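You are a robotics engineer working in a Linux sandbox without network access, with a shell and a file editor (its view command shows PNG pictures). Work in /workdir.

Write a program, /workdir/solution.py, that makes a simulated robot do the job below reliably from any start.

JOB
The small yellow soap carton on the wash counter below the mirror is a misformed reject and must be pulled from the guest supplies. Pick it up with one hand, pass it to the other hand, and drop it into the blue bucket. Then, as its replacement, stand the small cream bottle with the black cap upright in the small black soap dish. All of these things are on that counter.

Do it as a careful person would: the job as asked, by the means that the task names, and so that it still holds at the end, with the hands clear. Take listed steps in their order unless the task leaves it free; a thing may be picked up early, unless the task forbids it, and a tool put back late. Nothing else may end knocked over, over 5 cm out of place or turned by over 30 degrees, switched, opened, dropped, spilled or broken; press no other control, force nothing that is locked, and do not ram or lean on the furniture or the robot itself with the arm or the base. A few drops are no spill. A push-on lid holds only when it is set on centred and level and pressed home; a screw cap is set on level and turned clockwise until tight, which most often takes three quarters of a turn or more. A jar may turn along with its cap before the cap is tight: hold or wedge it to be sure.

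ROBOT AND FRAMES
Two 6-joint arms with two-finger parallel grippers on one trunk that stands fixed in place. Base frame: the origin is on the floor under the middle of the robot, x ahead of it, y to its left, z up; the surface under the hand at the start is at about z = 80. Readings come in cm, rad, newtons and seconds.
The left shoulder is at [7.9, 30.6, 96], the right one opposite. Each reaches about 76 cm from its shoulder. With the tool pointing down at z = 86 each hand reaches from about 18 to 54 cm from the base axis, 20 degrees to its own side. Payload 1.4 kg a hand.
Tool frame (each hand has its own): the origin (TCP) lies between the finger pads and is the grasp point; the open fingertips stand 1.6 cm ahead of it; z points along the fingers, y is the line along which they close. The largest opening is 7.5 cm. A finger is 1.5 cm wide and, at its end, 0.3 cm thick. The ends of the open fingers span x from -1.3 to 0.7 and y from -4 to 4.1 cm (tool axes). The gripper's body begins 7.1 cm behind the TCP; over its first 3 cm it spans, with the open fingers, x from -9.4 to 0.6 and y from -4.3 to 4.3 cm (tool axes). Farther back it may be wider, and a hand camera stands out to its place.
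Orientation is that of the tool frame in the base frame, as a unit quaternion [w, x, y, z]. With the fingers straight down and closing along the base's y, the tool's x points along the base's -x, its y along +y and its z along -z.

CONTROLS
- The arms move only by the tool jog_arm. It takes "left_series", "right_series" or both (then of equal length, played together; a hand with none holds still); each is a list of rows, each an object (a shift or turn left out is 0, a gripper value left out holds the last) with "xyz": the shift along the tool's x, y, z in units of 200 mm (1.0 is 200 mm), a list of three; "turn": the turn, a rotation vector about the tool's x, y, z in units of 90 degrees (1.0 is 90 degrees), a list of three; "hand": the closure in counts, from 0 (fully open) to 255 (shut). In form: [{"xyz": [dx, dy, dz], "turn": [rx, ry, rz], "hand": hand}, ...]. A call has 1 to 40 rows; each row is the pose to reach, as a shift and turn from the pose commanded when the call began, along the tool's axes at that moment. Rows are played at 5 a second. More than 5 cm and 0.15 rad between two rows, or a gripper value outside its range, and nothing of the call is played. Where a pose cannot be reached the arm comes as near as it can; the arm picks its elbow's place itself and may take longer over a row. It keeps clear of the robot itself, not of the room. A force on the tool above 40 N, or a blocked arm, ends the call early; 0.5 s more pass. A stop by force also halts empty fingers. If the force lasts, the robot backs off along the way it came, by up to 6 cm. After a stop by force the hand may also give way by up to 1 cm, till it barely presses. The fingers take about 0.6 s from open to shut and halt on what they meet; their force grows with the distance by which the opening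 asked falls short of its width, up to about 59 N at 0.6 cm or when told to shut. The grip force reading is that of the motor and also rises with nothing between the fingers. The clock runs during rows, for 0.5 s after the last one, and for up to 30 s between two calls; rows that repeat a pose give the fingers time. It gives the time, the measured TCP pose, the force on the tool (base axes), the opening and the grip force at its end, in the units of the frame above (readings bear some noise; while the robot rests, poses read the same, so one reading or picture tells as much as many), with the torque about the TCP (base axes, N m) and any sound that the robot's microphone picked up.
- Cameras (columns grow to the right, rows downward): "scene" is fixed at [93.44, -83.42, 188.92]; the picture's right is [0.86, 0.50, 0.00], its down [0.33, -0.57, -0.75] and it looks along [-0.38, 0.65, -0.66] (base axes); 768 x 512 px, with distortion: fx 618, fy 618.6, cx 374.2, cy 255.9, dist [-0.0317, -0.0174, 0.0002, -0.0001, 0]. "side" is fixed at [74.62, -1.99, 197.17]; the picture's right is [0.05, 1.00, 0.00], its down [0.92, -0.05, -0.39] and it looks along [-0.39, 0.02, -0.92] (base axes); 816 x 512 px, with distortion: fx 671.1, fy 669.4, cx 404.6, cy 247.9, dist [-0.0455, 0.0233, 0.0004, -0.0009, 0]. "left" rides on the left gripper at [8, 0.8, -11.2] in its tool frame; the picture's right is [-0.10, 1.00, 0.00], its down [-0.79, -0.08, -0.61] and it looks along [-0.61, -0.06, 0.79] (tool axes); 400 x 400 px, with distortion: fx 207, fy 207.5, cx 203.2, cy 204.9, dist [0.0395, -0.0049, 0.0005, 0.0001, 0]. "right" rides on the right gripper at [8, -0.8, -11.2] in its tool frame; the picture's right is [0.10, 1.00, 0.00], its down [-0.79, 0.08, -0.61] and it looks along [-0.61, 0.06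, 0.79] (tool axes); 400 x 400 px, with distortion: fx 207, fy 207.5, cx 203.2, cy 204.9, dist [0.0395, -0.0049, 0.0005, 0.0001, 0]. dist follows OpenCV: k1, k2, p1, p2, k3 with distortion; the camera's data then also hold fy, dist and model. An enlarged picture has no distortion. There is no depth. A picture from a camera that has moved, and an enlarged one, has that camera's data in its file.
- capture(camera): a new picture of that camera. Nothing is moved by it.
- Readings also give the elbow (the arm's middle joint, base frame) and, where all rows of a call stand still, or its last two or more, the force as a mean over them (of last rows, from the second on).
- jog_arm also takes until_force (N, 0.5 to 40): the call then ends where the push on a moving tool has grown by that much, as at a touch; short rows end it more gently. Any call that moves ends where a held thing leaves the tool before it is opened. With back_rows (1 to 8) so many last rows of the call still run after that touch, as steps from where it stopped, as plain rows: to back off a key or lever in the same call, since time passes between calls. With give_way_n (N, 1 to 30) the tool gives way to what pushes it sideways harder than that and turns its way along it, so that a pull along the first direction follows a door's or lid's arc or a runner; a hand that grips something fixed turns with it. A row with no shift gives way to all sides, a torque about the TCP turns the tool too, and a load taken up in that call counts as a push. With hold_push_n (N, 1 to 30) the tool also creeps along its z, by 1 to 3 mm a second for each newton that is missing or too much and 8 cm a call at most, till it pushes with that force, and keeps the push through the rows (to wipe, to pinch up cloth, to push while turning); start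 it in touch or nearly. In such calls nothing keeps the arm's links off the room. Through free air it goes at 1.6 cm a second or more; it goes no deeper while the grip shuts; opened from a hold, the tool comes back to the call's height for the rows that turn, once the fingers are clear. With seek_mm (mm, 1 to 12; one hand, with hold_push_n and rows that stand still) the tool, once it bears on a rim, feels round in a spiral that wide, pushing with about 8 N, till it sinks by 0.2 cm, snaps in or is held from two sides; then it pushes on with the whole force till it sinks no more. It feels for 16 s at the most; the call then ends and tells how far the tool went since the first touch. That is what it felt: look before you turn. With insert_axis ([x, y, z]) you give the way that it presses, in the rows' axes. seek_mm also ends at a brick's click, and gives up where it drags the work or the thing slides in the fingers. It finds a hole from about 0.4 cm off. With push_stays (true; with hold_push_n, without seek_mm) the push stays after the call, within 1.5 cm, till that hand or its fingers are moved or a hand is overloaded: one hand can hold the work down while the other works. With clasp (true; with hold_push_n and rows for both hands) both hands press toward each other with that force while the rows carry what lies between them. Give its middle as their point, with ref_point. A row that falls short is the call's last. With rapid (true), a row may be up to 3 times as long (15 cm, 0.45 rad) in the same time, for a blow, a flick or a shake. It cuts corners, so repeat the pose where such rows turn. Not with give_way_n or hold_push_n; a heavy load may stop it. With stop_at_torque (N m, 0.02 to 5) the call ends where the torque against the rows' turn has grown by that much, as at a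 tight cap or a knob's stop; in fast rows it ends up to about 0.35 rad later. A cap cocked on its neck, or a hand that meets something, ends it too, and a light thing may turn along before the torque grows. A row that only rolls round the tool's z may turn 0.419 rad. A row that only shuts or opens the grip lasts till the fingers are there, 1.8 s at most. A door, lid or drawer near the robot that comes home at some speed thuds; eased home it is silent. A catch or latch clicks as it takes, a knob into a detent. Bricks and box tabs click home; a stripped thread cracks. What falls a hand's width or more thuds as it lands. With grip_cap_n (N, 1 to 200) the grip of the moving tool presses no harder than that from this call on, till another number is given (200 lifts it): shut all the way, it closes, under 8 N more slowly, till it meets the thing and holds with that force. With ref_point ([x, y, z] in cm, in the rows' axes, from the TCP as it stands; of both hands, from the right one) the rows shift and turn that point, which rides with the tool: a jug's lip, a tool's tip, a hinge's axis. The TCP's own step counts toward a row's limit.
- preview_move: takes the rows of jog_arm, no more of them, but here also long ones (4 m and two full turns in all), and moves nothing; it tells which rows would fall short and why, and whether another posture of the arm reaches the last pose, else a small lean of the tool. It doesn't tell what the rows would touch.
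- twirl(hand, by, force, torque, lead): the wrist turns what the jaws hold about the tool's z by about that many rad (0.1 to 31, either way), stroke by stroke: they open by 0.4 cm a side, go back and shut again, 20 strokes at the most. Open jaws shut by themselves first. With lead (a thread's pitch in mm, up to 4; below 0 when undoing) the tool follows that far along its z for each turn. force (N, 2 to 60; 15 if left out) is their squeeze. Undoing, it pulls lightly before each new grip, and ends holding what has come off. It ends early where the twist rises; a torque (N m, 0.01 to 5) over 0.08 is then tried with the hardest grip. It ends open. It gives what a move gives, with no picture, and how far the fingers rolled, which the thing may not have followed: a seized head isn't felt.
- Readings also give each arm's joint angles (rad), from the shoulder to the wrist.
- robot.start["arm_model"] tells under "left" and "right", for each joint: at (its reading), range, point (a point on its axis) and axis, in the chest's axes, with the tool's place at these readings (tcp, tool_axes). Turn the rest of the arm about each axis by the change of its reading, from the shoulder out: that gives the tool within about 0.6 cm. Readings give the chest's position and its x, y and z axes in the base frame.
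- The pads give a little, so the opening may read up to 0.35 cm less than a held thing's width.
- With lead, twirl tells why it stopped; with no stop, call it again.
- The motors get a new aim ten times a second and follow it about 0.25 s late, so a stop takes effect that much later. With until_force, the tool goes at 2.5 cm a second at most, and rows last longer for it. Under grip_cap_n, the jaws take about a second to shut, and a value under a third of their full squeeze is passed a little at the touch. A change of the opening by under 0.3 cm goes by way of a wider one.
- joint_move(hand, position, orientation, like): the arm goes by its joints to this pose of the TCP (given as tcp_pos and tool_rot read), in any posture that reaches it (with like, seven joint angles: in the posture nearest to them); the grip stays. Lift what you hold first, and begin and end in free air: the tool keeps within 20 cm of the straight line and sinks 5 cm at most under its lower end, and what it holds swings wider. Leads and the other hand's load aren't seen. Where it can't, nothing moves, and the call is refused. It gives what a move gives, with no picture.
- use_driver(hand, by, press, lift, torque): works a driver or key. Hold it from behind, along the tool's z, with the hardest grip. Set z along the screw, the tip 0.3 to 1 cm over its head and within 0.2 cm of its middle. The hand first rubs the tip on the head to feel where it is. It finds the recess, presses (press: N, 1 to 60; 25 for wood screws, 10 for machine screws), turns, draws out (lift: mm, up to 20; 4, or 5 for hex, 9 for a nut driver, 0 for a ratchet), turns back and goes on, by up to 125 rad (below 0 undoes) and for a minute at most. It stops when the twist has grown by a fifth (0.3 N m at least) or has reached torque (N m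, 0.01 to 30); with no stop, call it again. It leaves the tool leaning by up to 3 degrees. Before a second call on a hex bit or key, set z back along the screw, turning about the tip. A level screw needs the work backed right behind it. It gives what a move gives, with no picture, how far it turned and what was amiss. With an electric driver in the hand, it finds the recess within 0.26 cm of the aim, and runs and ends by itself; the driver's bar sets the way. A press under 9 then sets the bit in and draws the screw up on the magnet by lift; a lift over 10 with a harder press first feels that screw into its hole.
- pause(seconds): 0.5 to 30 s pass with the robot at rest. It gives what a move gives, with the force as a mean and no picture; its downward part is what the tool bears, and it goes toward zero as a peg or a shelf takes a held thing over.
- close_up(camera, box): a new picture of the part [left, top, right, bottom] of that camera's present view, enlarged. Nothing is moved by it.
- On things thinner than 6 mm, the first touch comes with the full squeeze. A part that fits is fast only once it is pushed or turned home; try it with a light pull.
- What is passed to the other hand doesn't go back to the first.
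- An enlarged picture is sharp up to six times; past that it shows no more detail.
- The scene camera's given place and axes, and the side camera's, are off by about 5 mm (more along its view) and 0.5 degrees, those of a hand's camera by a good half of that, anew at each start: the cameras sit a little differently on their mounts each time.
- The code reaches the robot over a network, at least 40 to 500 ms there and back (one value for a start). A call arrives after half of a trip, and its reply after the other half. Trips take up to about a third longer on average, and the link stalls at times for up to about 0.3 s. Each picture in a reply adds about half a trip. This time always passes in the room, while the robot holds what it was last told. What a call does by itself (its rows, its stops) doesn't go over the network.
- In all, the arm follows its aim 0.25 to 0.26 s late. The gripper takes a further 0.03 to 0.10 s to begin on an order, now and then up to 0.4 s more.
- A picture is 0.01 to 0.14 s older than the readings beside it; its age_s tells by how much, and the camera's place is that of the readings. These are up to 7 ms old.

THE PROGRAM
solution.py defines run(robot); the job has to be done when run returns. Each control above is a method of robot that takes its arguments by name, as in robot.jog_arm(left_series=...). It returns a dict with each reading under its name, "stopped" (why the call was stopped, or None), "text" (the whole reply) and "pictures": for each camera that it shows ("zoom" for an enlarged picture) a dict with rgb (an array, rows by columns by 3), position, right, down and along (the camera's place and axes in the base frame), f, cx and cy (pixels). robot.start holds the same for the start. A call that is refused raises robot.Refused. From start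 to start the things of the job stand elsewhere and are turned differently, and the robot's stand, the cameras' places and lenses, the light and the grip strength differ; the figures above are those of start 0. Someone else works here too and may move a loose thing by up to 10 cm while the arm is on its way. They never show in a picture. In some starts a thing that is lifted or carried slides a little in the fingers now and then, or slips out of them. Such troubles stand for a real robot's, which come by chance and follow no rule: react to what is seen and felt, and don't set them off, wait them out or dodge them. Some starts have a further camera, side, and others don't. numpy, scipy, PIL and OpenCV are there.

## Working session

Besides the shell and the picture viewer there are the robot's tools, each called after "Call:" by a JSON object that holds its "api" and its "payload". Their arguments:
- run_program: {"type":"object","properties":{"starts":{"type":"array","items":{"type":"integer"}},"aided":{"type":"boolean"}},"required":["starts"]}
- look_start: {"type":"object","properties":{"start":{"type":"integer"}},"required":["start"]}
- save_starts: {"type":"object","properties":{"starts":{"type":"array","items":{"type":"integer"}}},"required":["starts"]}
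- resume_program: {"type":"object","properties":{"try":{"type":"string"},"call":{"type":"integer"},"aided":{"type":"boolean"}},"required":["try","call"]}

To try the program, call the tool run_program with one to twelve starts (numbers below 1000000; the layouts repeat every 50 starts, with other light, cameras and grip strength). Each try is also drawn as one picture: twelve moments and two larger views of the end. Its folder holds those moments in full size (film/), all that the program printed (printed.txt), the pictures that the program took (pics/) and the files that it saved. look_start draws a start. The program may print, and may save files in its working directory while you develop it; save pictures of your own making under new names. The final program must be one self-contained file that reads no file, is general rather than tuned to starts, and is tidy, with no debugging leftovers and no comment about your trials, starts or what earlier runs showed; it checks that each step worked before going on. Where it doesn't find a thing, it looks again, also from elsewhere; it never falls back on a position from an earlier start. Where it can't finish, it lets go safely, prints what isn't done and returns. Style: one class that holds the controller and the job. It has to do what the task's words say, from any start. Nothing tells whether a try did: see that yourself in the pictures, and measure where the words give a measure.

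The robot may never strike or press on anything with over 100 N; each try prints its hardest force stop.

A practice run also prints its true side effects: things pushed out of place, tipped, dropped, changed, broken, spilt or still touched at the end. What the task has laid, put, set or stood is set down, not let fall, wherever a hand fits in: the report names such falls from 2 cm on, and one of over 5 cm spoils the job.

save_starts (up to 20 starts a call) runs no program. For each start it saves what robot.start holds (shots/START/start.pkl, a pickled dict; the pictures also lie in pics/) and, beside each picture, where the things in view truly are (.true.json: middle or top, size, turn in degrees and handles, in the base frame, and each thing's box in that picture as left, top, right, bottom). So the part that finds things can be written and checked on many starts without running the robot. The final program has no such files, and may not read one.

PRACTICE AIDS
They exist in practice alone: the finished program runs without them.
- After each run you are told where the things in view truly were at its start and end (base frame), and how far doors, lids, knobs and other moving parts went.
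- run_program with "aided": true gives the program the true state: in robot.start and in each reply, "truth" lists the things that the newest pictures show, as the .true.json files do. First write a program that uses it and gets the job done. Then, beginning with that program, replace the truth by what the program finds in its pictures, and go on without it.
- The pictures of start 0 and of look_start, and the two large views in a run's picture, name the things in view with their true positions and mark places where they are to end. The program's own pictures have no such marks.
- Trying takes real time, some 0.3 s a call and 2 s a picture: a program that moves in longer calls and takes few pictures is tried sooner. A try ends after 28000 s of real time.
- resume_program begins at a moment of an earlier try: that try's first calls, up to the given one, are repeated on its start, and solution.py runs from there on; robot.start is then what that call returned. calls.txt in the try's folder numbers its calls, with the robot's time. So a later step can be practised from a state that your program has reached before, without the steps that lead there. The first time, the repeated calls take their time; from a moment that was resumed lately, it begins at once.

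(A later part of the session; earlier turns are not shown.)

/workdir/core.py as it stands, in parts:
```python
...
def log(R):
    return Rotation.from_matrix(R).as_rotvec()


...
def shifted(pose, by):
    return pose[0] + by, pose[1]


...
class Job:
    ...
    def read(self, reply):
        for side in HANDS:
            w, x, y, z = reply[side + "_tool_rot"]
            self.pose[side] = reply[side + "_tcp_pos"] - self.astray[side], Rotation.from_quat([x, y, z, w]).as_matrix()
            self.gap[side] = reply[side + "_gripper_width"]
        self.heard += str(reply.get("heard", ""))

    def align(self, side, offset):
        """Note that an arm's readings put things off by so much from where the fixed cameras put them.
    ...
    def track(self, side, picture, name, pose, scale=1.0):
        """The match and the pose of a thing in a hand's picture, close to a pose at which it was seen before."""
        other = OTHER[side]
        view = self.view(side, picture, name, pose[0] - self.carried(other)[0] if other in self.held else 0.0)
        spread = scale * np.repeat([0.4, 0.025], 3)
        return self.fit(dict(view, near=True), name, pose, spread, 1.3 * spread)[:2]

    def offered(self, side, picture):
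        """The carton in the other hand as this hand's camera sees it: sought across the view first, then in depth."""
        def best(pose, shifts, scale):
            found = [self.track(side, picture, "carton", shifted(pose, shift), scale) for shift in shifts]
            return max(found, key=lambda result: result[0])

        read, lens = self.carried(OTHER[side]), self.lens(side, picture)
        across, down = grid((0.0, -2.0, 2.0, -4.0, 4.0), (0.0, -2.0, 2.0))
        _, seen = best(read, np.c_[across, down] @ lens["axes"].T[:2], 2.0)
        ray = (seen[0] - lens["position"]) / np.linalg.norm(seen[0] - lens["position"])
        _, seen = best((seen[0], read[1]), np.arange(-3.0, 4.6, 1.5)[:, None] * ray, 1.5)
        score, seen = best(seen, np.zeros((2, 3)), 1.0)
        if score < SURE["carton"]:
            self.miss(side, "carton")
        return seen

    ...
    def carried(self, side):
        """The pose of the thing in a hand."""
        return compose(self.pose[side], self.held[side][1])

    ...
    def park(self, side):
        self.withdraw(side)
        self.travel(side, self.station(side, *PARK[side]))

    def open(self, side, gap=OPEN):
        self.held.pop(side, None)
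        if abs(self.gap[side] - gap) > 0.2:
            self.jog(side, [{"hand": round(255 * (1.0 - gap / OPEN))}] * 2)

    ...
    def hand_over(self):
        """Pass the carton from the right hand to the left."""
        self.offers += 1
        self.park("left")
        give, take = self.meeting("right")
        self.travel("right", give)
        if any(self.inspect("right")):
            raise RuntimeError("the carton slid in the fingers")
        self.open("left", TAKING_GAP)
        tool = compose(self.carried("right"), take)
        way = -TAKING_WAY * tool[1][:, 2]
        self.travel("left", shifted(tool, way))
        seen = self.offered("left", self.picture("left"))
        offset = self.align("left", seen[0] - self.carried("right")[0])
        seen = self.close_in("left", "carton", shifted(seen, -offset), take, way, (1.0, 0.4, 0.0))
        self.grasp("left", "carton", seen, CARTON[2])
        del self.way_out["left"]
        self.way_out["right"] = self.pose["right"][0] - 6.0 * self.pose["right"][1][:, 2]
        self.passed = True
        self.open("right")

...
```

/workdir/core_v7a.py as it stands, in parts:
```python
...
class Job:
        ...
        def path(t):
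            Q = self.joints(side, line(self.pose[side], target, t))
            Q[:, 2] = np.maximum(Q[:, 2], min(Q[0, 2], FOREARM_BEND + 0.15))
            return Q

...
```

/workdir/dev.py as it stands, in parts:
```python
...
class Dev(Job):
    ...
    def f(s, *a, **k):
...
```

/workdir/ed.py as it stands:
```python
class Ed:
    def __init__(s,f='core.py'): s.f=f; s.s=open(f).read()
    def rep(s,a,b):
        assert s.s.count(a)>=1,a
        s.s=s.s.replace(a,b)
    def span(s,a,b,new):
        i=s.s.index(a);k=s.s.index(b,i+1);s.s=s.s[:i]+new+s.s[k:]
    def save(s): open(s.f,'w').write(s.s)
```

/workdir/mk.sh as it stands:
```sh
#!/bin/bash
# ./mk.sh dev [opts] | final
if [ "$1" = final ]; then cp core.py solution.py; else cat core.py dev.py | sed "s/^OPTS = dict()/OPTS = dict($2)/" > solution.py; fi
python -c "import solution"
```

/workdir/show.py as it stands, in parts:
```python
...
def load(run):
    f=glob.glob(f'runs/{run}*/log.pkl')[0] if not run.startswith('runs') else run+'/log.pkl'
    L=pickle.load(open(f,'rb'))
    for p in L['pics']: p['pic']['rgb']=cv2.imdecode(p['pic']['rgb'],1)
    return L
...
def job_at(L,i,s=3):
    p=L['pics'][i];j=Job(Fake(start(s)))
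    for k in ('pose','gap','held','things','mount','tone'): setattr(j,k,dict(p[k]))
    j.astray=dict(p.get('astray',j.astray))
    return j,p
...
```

```bash
cd /workdir && cat > t_y7.py <<'E'
import pickle,numpy as np
np.set_printoptions(precision=1,suppress=True,linewidth=200)
R=pickle.load(open('v/y6.pkl','rb'))
def ev(kl,kp,show=False):
    errs=[]
    for r in R:
        if r['n']<3 or r['refscore']<0.55 or '188' in r['run']:
            good=False
        else: good=True
        m=[s-kl*l-kp*np.square((seen[0]-r['read'][0])/[1.2,1.0,2.0]).sum() for _,s,l,seen in r['C']]
        _,s,l,seen=r['C'][int(np.argmax(m))]
        e=np.linalg.norm(seen[0]-r['ref'])
        if good: errs.append(e)
        if show and (e>1.3 or not good): print(r['run'],r['i'],r['n'],'ref %.2f'%r['refscore'],r['ref']-r['read'][0],'got',seen[0]-r['read'][0],'s %.2f l %.2f e %.1f'%(s,l,e))
    errs=np.array(errs);print(kl,kp,len(errs),'median %.2f 90%% %.2f max %.2f'%(np.median(errs),np.percentile(errs,90),errs.max()),(errs>2).sum())
for kl in (0,0.5,1,2):
    for kp in (0,0.005,0.01,0.02): ev(kl,kp)
ev(0,0,True);ev(1,0.01,True)
E
python t_y7.py
```

```text
0 0 61 median 0.72 90% 1.33 max 4.61 4
0 0.005 61 median 0.67 90% 1.22 max 2.53 1
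0 0.01 61 median 0.64 90% 1.20 max 2.08 1
0 0.02 61 median 0.62 90% 1.01 max 2.08 1
0.5 0 61 median 0.70 90% 1.33 max 3.67 4
0.5 0.005 61 median 0.67 90% 1.24 max 3.67 2
0.5 0.01 61 median 0.64 90% 1.20 max 2.08 1
0.5 0.02 61 median 0.64 90% 1.19 max 2.08 1
1 0 61 median 0.68 90% 1.48 max 3.67 5
1 0.005 61 median 0.67 90% 1.24 max 3.67 3
1 0.01 61 median 0.64 90% 1.20 max 3.67 1
1 0.02 61 median 0.64 90% 1.19 max 2.08 1
2 0 61 median 0.68 90% 1.48 max 3.67 5
2 0.005 61 median 0.68 90% 1.33 max 3.67 4
2 0.01 61 median 0.64 90% 1.20 max 3.67 2
2 0.02 61 median 0.64 90% 1.20 max 3.67 3
019_start50 17 5 ref 0.84 [-0.4 -0.9  0.3] got [ 1.9 -3.2 -0.3] s 0.89 l 0.01 e 3.2
019_start61 17 5 ref 0.69 [ 1.3 -0.1  0.4] got [2.6 0.1 0.6] s 0.84 l 0.06 e 1.3
019_start69 21 4 ref 0.78 [-0.9 -0.8  0.6] got [ 3.  -3.1  0.4] s 0.79 l 0.12 e 4.6
022_start53 22 7 ref 0.53 [-0.9  1.4 -1.7] got [ 1.1  0.3 -1.9] s 0.81 l 0.04 e 2.2
022_start55 14 6 ref 0.90 [ 1.8 -0.3 -1.6] got [ 0.5  0.3 -0.9] s 0.75 l 0.13 e 1.6
022_start62 15 6 ref 0.54 [ 1.5 -0.8 -0.3] got [ 1.3 -1.3 -0. ] s 0.76 l 0.04 e 0.6
028_start20 73 1 ref 0.81 [ 0.  -0.1  0.8] got [ 0.6 -0.2  0.9] s 0.80 l 0.01 e 0.6
028_start25 29 1 ref 0.81 [ 1.2 -0.1 -2. ] got [ 1.4 -0.3 -1.9] s 0.80 l 0.14 e 0.3
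028_start28 20 1 ref 0.78 [ 0.3 -0.5 -1.5] got [ 1.  -0.5 -1.6] s 0.78 l 0.03 e 0.7
030_start60 20 1 ref 0.80 [ 1.  -0.8 -1.5] got [ 1.  -0.8 -1.5] s 0.80 l 0.00 e 0.0
030_start71 25 1 ref 0.80 [-0.7 -0.3  2.3] got [-0.1 -0.4  2.4] s 0.79 l 0.00 e 0.6
030_start79 24 1 ref 0.75 [ 0.6 -0.3  0.1] got [ 0.9 -0.4  0.1] s 0.78 l 0.01 e 0.3
030_start79 25 3 ref 0.76 [-0.1  0.   0.2] got [ 4.3 -0.3  0.7] s 0.75 l 0.11 e 4.4
033_start30 18 1 ref 0.81 [ 0.2 -1.   1.7] got [ 0.7 -1.2  1.6] s 0.81 l 0.00 e 0.5
033_start35 17 1 ref 0.76 [-0.3 -0.4  2.4] got [-0.2 -0.4  2.4] s 0.76 l 0.06 e 0.2
033_start77 27 1 ref 0.78 [ 0.8 -0.3  0.8] got [ 0.3 -0.1  0.8] s 0.80 l 0.00 e 0.5
033_start80 17 1 ref 0.79 [-0.4 -0.9  1.9] got [-0.2 -1.   1.9] s 0.79 l 0.09 e 0.3
033_start85 17 1 ref 0.71 [-1.1 -0.6  2.4] got [-1.  -0.7  2.4] s 0.72 l 0.04 e 0.1
034_start130 20 4 ref 0.81 [-0.7 -0.4  1.5] got [ 0.3 -1.3  1.8] s 0.85 l 0.01 e 1.3
034_start185 18 1 ref 0.75 [-0.2 -0.9  2.3] got [-0.1 -0.9  2.3] s 0.75 l 0.04 e 0.1
034_start81 17 1 ref 0.82 [-0.2  0.5  1.3] got [0.  0.3 1.3] s 0.80 l 0.03 e 0.3
034_start83 19 1 ref 0.73 [ 0.6 -0.6  0.5] got [ 0.  -0.5  0.5] s 0.73 l 0.02 e 0.6
034_start86 24 1 ref 0.76 [ 2.9 -2.5  3.5] got [ 2.3 -2.3  3.4] s 0.80 l 0.06 e 0.7
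034_start87 20 1 ref 0.80 [ 1.1  0.1 -0.7] got [ 0.4  0.3 -0.7] s 0.80 l 0.01 e 0.8
034_start89 18 1 ref 0.78 [-0.9 -0.1  1.8] got [-0.7 -0.3  1.8] s 0.79 l 0.01 e 0.2
035_start134 18 1 ref 0.73 [ 0.6  0.1 -1. ] got [ 0.9  0.1 -1. ] s 0.75 l 0.06 e 0.3
035_start136 17 6 ref 0.71 [-1.3 -0.8  2.4] got [-0.4 -1.7  3. ] s 0.79 l 0.02 e 1.5
035_start188 17 2 ref 0.27 [ 3.7 -1.6 -0.9] got [ 3.6 -2.  -0.7] s 0.74 l 0.16 e 0.5
035_start188 20 1 ref 0.76 [ 1.  -0.2  0.6] got [ 1.3 -0.4  0.6] s 0.80 l 0.17 e 0.4
035_start188 21 7 ref 0.50 [-1.   0.6 -0.4] got [-5.5  1.9  0.7] s 0.59 l 0.07 e 4.8
035_start238 18 6 ref 0.82 [ 0.2 -0.3  1.2] got [ 2.  -2.1  1.2] s 0.87 l 0.00 e 2.5
0 0 61 median 0.72 90% 1.33 max 4.61 4
019_start69 21 4 ref 0.78 [-0.9 -0.8  0.6] got [ 0.5 -1.7  0.6] s 0.78 l 0.04 e 1.6
022_start53 22 7 ref 0.53 [-0.9  1.4 -1.7] got [ 1.1  0.3 -1.9] s 0.81 l 0.04 e 2.2
022_start55 14 6 ref 0.90 [ 1.8 -0.3 -1.6] got [ 0.5  0.3 -0.9] s 0.75 l 0.13 e 1.6
022_start62 15 6 ref 0.54 [ 1.5 -0.8 -0.3] got [ 1.3 -1.3 -0. ] s 0.76 l 0.04 e 0.6
028_start20 73 1 ref 0.81 [ 0.  -0.1  0.8] got [ 0.  -0.   0.8] s 0.80 l 0.01 e 0.0
028_start25 29 1 ref 0.81 [ 1.2 -0.1 -2. ] got [ 1.4 -0.3 -1.9] s 0.80 l 0.14 e 0.3
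028_start28 20 1 ref 0.78 [ 0.3 -0.5 -1.5] got [ 0.3 -0.5 -1.5] s 0.78 l 0.04 e 0.0
030_start60 20 1 ref 0.80 [ 1.  -0.8 -1.5] got [ 1.  -0.8 -1.5] s 0.80 l 0.00 e 0.0
030_start71 25 1 ref 0.80 [-0.7 -0.3  2.3] got [-0.1 -0.4  2.4] s 0.79 l 0.00 e 0.6
030_start79 24 1 ref 0.75 [ 0.6 -0.3  0.1] got [ 0.9 -0.4  0.1] s 0.78 l 0.01 e 0.3
033_start30 18 1 ref 0.81 [ 0.2 -1.   1.7] got [-0.2 -0.8  1.7] s 0.81 l 0.00 e 0.5
033_start35 17 1 ref 0.76 [-0.3 -0.4  2.4] got [-0.2 -0.4  2.4] s 0.76 l 0.06 e 0.2
033_start77 27 1 ref 0.78 [ 0.8 -0.3  0.8] got [ 0.3 -0.1  0.8] s 0.80 l 0.00 e 0.5
033_start80 17 1 ref 0.79 [-0.4 -0.9  1.9] got [-0.2 -1.   1.9] s 0.79 l 0.09 e 0.3
033_start85 17 1 ref 0.71 [-1.1 -0.6  2.4] got [-1.  -0.7  2.4] s 0.72 l 0.04 e 0.1
034_start185 18 1 ref 0.75 [-0.2 -0.9  2.3] got [-0.1 -0.9  2.3] s 0.75 l 0.04 e 0.1
034_start81 17 1 ref 0.82 [-0.2  0.5  1.3] got [0.  0.3 1.3] s 0.80 l 0.03 e 0.3
034_start83 19 1 ref 0.73 [ 0.6 -0.6  0.5] got [ 0.  -0.5  0.5] s 0.73 l 0.02 e 0.6
034_start86 24 1 ref 0.76 [ 2.9 -2.5  3.5] got [-0.3 -1.8  2.5] s 0.80 l 0.01 e 3.4
034_start87 20 1 ref 0.80 [ 1.1  0.1 -0.7] got [ 0.4  0.3 -0.7] s 0.80 l 0.01 e 0.8
034_start89 18 1 ref 0.78 [-0.9 -0.1  1.8] got [-0.7 -0.3  1.8] s 0.79 l 0.01 e 0.2
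035_start132 20 5 ref 0.74 [ 0.2 -0.8  0.7] got [-2.1  0.9  3. ] s 0.67 l 0.06 e 3.7
035_start134 18 1 ref 0.73 [ 0.6  0.1 -1. ] got [ 0.9  0.1 -1. ] s 0.75 l 0.06 e 0.3
035_start136 17 6 ref 0.71 [-1.3 -0.8  2.4] got [-0.4 -1.7  3. ] s 0.79 l 0.02 e 1.5
035_start188 17 2 ref 0.27 [ 3.7 -1.6 -0.9] got [-1.   0.8  0.9] s 0.71 l 0.08 e 5.5
035_start188 20 1 ref 0.76 [ 1.  -0.2  0.6] got [ 1.3 -0.4  0.6] s 0.80 l 0.17 e 0.4
035_start188 21 7 ref 0.50 [-1.   0.6 -0.4] got [-5.5  1.9  0.7] s 0.59 l 0.07 e 4.8
1 0.01 61 median 0.64 90% 1.20 max 3.67 1
```

```bash
cd /workdir && export OMP_NUM_THREADS=1 OPENBLAS_NUM_THREADS=1 MALLOC_TRIM_THRESHOLD_=1000000000 MALLOC_MMAP_THRESHOLD_=1000000000 && cat > /tmp/e.py <<'E'
from ed import *
e=Ed('core.py')
e.rep('''        """The carton in the other hand as this hand's camera sees it: sought across the view first, then in depth."""
        def best(pose, shifts, scale):
            found = [self.track(side, picture, "carton", shifted(pose, shift), scale) for shift in shifts]
            return max(found, key=lambda result: result[0])
''','''        """The carton in the other hand as this hand's camera sees it: sought across the view first, then in depth.

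        A part of it may pass for the whole seen from afar, so a match counts the less the farther it is off.
        """
        def best(pose, shifts, scale):
            found = [self.track(side, picture, "carton", shifted(pose, shift), scale) for shift in shifts]
            return max(found, key=lambda result: result[0] - np.square((result[1][0] - read[0]) / [10, 8, 16]).sum())
''')
e.rep('''        self.offers += 1
        self.park("left")
''','''        self.offers += 1
        self.align("left", self.astray["right"] - self.astray["left"])
        self.park("left")
''')
e.save()
E
PYTHONPATH=. python /tmp/e.py
cat > t_y4.py <<'E'
"""replay whole hand-over picture sequences with offered() + track, several seeds (raw readings, astray left = right)"""
from show import *
import os
from multiprocessing import Pool
def one(run):
    L=load('runs/'+run);P=L['pics']
    I=[i for i,p in enumerate(P) if p['cam']=='left' and 'right' in p['held'] and 'left' not in p['held'] and any(f['index']==i and f['name']=='carton' for f in L['fits'])]
    seqs=[]
    for i in I:
        if seqs and i==seqs[-1][-1]+1 and P[i]['t']-P[i-1]['t']<16: seqs[-1].append(i)
        else: seqs.append([i])
    out=[]
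    for seq in seqs[-1:]:
        for seed in range(2):
            sc=[];ps=[]
            for k,i in enumerate(seq):
                j,p=job_at(L,i);j.rng=np.random.default_rng(seed*100+k)
                j.align('left',j.astray['right']-j.astray['left'])
                if k==0:
                    try: seen=j.offered('left',p['pic'])
                    except RuntimeError: sc.append(0);break
                    s=j.track('left',p['pic'],'carton',seen)[0];off=seen[0]-j.carried('right')[0]
                else: s,seen=j.track('left',p['pic'],'carton',seen)
                sc.append(s);ps.append(seen[0])
            R=j.pose['left'][1]
            out.append(f'{sc[0]:.2f}/{min(sc):.2f}/{sc[-1]:.2f} d{((ps[-1]-ps[0])@R)[2]:+.1f} {off.round(1)}' if ps else 'none')
    return run,out
if __name__=='__main__':
    runs=sorted(r for r in os.listdir('runs') if any(r.startswith(a) for a in sys.argv[1].split(',')) and os.path.exists(f'runs/{r}/log.pkl'))
    with Pool(2) as pool:
        for run,out in pool.imap(one,runs): print(run,' | '.join(out))
E
time python t_y4.py 019,022,028,029,030,033,034,035
```

```text
019_start50 0.82/0.80/0.83 d-0.6 [ 0.2 -1.2  0.1] | 0.82/0.80/0.84 d-0.7 [ 0.2 -1.3  0. ]
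019_start52 0.83/0.68/0.77 d-0.2 [ 1.8 -0.6 -1.3] | 0.83/0.67/0.77 d-0.2 [ 1.8 -0.7 -1.3]
019_start56 0.79/0.71/0.75 d+0.4 [-1.  -0.4  2.1] | 0.79/0.71/0.75 d+0.4 [-1.  -0.4  2.1]
019_start57 0.84/0.71/0.71 d+0.3 [-1.2 -0.8  1.2] | 0.84/0.71/0.73 d+0.2 [-1.2 -0.8  1.2]
019_start61 0.78/0.68/0.68 d-0.3 [1.4 0.2 0.5] | 0.77/0.68/0.68 d-0.3 [1.4 0.2 0.5]
019_start64 0.80/0.73/0.78 d-0.3 [-1.9 -0.7  3.5] | 0.78/0.73/0.77 d-0.2 [-2.1 -0.8  3.5]
019_start65 0.74/0.74/0.81 d-0.2 [ 0.7  0.2 -0.3] | 0.72/0.72/0.81 d+0.1 [ 0.4  0.3 -0.3]
019_start69 0.76/0.70/0.71 d-0.6 [ 0.1 -1.3  0.6] | 0.76/0.67/0.71 d-0.6 [ 0.1 -1.3  0.6]
022_start100 0.78/0.78/0.79 d-0.0 [ 1.1 -0.8  0.3] | 0.78/0.78/0.79 d-0.0 [ 1.1 -0.8  0.3]
022_start114 0.73/0.70/0.70 d+0.4 [-1.9 -1.4  3.4] | 0.73/0.71/0.71 d+0.3 [-1.9 -1.4  3.4]
022_start53 0.81/0.75/0.81 d+1.2 [ 1.1  0.3 -1.9] | 0.81/0.76/0.81 d+1.2 [ 1.1  0.4 -1.9]
022_start55 0.73/0.73/0.83 d+0.8 [ 1.1  0.2 -1.2] | 0.73/0.73/0.83 d+0.7 [ 1.1  0.2 -1.3]
022_start62 0.73/0.59/0.60 d-0.1 [ 1.  -1.1  0. ] | 0.74/0.61/0.62 d+0.3 [ 0.6 -1.  -0. ]
022_start63 0.75/0.75/0.75 d+0.1 [ 0.6  0.4 -0.3] | 0.75/0.75/0.75 d+0.1 [ 0.6  0.4 -0.3]
022_start64 0.75/0.74/0.75 d+0.0 [-1.9 -0.9  3.4] | 0.75/0.74/0.76 d+0.0 [-1.9 -0.9  3.4]
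022_start68 0.77/0.71/0.77 d-0.3 [-0.9 -1.5  2.7] | 0.77/0.70/0.77 d-0.3 [-0.9 -1.5  2.7]
028_start20 0.81/0.76/0.81 d+0.1 [ 0.  -0.1  0.8] | 0.81/0.76/0.81 d+0.0 [ 0.  -0.1  0.8]
028_start25 0.80/0.69/0.78 d-0.3 [ 1.2 -0.1 -2. ] | 0.80/0.68/0.78 d-0.3 [ 1.2 -0.1 -2. ]
028_start27 0.79/0.76/0.76 d+0.4 [0.3 0.  1.2] | 0.79/0.75/0.75 d+0.5 [0.3 0.  1.2]
028_start28 0.78/0.73/0.79 d+0.4 [ 0.3 -0.5 -1.5] | 0.78/0.71/0.78 d+0.4 [ 0.3 -0.5 -1.5]
029_start20 0.91/0.91/0.91 d+0.6 [ 0.   0.3 -0.4] | 0.91/0.91/0.91 d+0.2 [ 0.3 -0.1 -0.5]
029_start70 0.88/0.88/0.88 d-0.1 [-0.1  1.2 -0.2] | 0.88/0.88/0.88 d-0.1 [-0.2  1.3 -0.2]
029_start77 0.75/0.74/0.74 d+0.0 [ 0.1 -0.3  0.7] | 0.75/0.74/0.74 d+0.0 [ 0.1 -0.3  0.7]
029_start78 0.75/0.75/0.77 d+0.0 [ 0.6 -0.6 -1.4] | 0.75/0.75/0.77 d-0.0 [ 0.7 -0.6 -1.4]
030_start120 0.93/0.92/0.94 d+0.5 [ 0.3  0.3 -0.5] | 0.93/0.92/0.94 d+0.5 [ 0.3  0.4 -0.5]
030_start51 0.71/0.63/0.63 d-1.1 [1.3 0.1 0.5] | 0.71/0.62/0.62 d-0.9 [1.2 0.1 0.5]
030_start59 0.78/0.77/0.79 d+0.3 [-0.6 -0.4  1.2] | 0.78/0.78/0.81 d+0.4 [-0.7 -0.5  1.2]
030_start60 0.79/0.70/0.70 d+0.0 [ 1.  -0.8 -1.5] | 0.79/0.71/0.71 d-0.2 [ 1.  -0.8 -1.5]
030_start67 0.77/0.69/0.69 d-0.0 [ 0.5 -0.5  0.1] | 0.77/0.69/0.69 d-0.0 [ 0.5 -0.5  0.1]
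030_start71 0.79/0.76/0.80 d-0.3 [-0.7 -0.3  2.3] | 0.78/0.76/0.81 d-0.2 [-0.7 -0.2  2.3]
030_start72 0.79/0.73/0.73 d+0.3 [-0.5 -0.9  1.6] | 0.77/0.73/0.73 d+0.3 [-0.5 -0.8  1.6]
030_start73 0.80/0.70/0.70 d-0.3 [-0.9 -0.7  3. ] | 0.80/0.70/0.70 d-0.3 [-0.9 -0.7  3. ]
030_start74 0.80/0.78/0.78 d+1.3 [-0.1  0.  -1.8] | 0.80/0.78/0.78 d+1.0 [ 0.1 -0.  -1.9]
030_start75 0.72/0.68/0.70 d+0.2 [ 0.5  0.5 -1.3] | 0.72/0.67/0.69 d+0.5 [ 0.5  0.5 -1.3]
030_start76 0.84/0.74/0.77 d-0.4 [ 0.3 -0.3  0.5] | 0.76/0.59/0.76 d-2.6 [ 2.8  0.2 -0.1]
030_start79 0.76/0.68/0.76 d-0.2 [ 0.7 -0.4  0.1] | 0.76/0.69/0.75 d-0.2 [ 0.7 -0.4  0.1]
033_start30 0.80/0.71/0.72 d-0.3 [-0.2 -0.8  1.7] | 0.80/0.71/0.72 d-0.2 [-0.2 -0.8  1.7]
033_start35 0.76/0.74/0.76 d+0.3 [-0.3 -0.4  2.4] | 0.76/0.75/0.76 d+0.3 [-0.3 -0.4  2.4]
033_start73 0.83/0.72/0.76 d+0.0 [-0.8 -0.4  2.8] | 0.83/0.71/0.76 d+0.1 [-0.8 -0.4  2.8]
033_start77 0.79/0.73/0.76 d-0.3 [ 0.8 -0.3  0.8] | 0.79/0.73/0.76 d-0.3 [ 0.8 -0.3  0.8]
033_start80 0.79/0.76/0.76 d+0.1 [-0.5 -0.9  1.9] | 0.79/0.76/0.76 d+0.1 [-0.5 -0.9  1.9]
033_start85 0.71/0.71/0.72 d+0.4 [-0.8 -0.7  2.4] | 0.70/0.70/0.72 d+0.7 [-1.1 -0.6  2.4]
034_start127 0.70/0.70/0.72 d-0.0 [ 0.1 -0.5  0.7] | 0.70/0.70/0.71 d-0.0 [ 0.1 -0.5  0.7]
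034_start130 0.84/0.80/0.80 d-0.3 [-0.5 -0.7  1.8] | 0.85/0.81/0.81 d-0.8 [-0.1 -1.1  1.8]
034_start135 0.76/0.69/0.72 d+0.6 [-1.  -0.8  2.5] | 0.76/0.68/0.73 d+0.6 [-1.  -0.8  2.5]
034_start185 0.75/0.70/0.74 d-0.1 [-0.2 -0.9  2.3] | 0.74/0.71/0.74 d-0.0 [-0.2 -0.9  2.3]
034_start81 0.83/0.77/0.77 d+0.4 [-0.2  0.4  1.3] | 0.82/0.79/0.79 d-0.2 [ 0.5 -0.1  1.3]
034_start82 0.65/0.65/0.72 d+1.0 [-1.2 -0.6  1.3] | 0.64/0.64/0.72 d+1.0 [-1.2 -0.6  1.3]
034_start83 0.70/0.69/0.69 d+0.2 [ 0.  -0.5  0.5] | 0.71/0.69/0.69 d+0.2 [-0.  -0.5  0.5]
034_start84 0.77/0.72/0.72 d+0.3 [ 0.3  0.3 -1.2] | 0.76/0.72/0.72 d+0.4 [ 0.3  0.3 -1.2]
034_start86 0.78/0.78/0.79 d-0.8 [-0.1 -1.9  2.5] | 0.78/0.78/0.79 d-0.8 [-0.1 -1.9  2.5]
034_start87 0.76/0.73/0.75 d-0.2 [ 1.1  0.1 -0.7] | 0.77/0.73/0.74 d+0.8 [ 0.2  0.4 -0.7]
034_start88 0.79/0.78/0.79 d+0.7 [-0.1 -0.5  1.2] | 0.74/0.74/0.79 d+0.3 [ 0.2 -0.8  1.2]
034_start89 0.77/0.72/0.72 d+0.1 [-0.9 -0.1  1.8] | 0.77/0.72/0.72 d+0.1 [-0.9 -0.1  1.8]
035_start131 0.88/0.70/0.70 d-0.4 [ 0.6 -0.5  1.5] | 0.88/0.71/0.71 d-0.4 [ 0.6 -0.5  1.6]
035_start132 0.66/0.66/0.74 d-0.4 [ 0.6 -1.3  1. ] | 0.66/0.66/0.73 d+0.7 [-0.3 -0.7  1.5]
035_start133 0.70/0.69/0.69 d+0.3 [-0.2 -0.4  0.5] | 0.74/0.68/0.68 d-0.2 [ 0.3 -0.5  0.4]
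035_start134 0.74/0.74/0.76 d+0.1 [ 0.6  0.1 -1. ] | 0.73/0.73/0.76 d+0.1 [ 0.5  0.1 -1. ]
035_start136 0.80/0.64/0.67 d-0.2 [-1.2 -1.4  3. ] | 0.80/0.64/0.70 d-0.2 [-1.2 -1.4  3. ]
035_start137 0.77/0.75/0.75 d+0.6 [ 0.7  0.2 -0.7] | 0.79/0.75/0.75 d+0.6 [ 0.7  0.2 -0.7]
035_start138 0.76/0.74/0.74 d+0.4 [-0.5 -0.   0.8] | 0.75/0.73/0.73 d+0.4 [-0.5 -0.   0.8]
035_start188 0.73/0.60/0.74 d+0.8 [-0.6  0.5  0.5] | 0.72/0.67/0.75 d+0.7 [-0.5  0.4  0.5]
035_start238 0.84/0.80/0.80 d-0.6 [ 0.6 -0.6  1. ] | 0.84/0.81/0.81 d-0.5 [ 0.6 -0.6  1. ]
035_start88 0.82/0.77/0.77 d+0.1 [ 0.1 -0.1  0.6] | 0.82/0.70/0.70 d+0.6 [ 0.2 -0.2  0.6]
real	4m44.710s
user	9m19.544s
sys	0m1.328s
```

```bash
cd /workdir && awk 'length>120' core.py; cp core.py core_v8c.py; ./mk.sh dev
```

```text
(no output)
```

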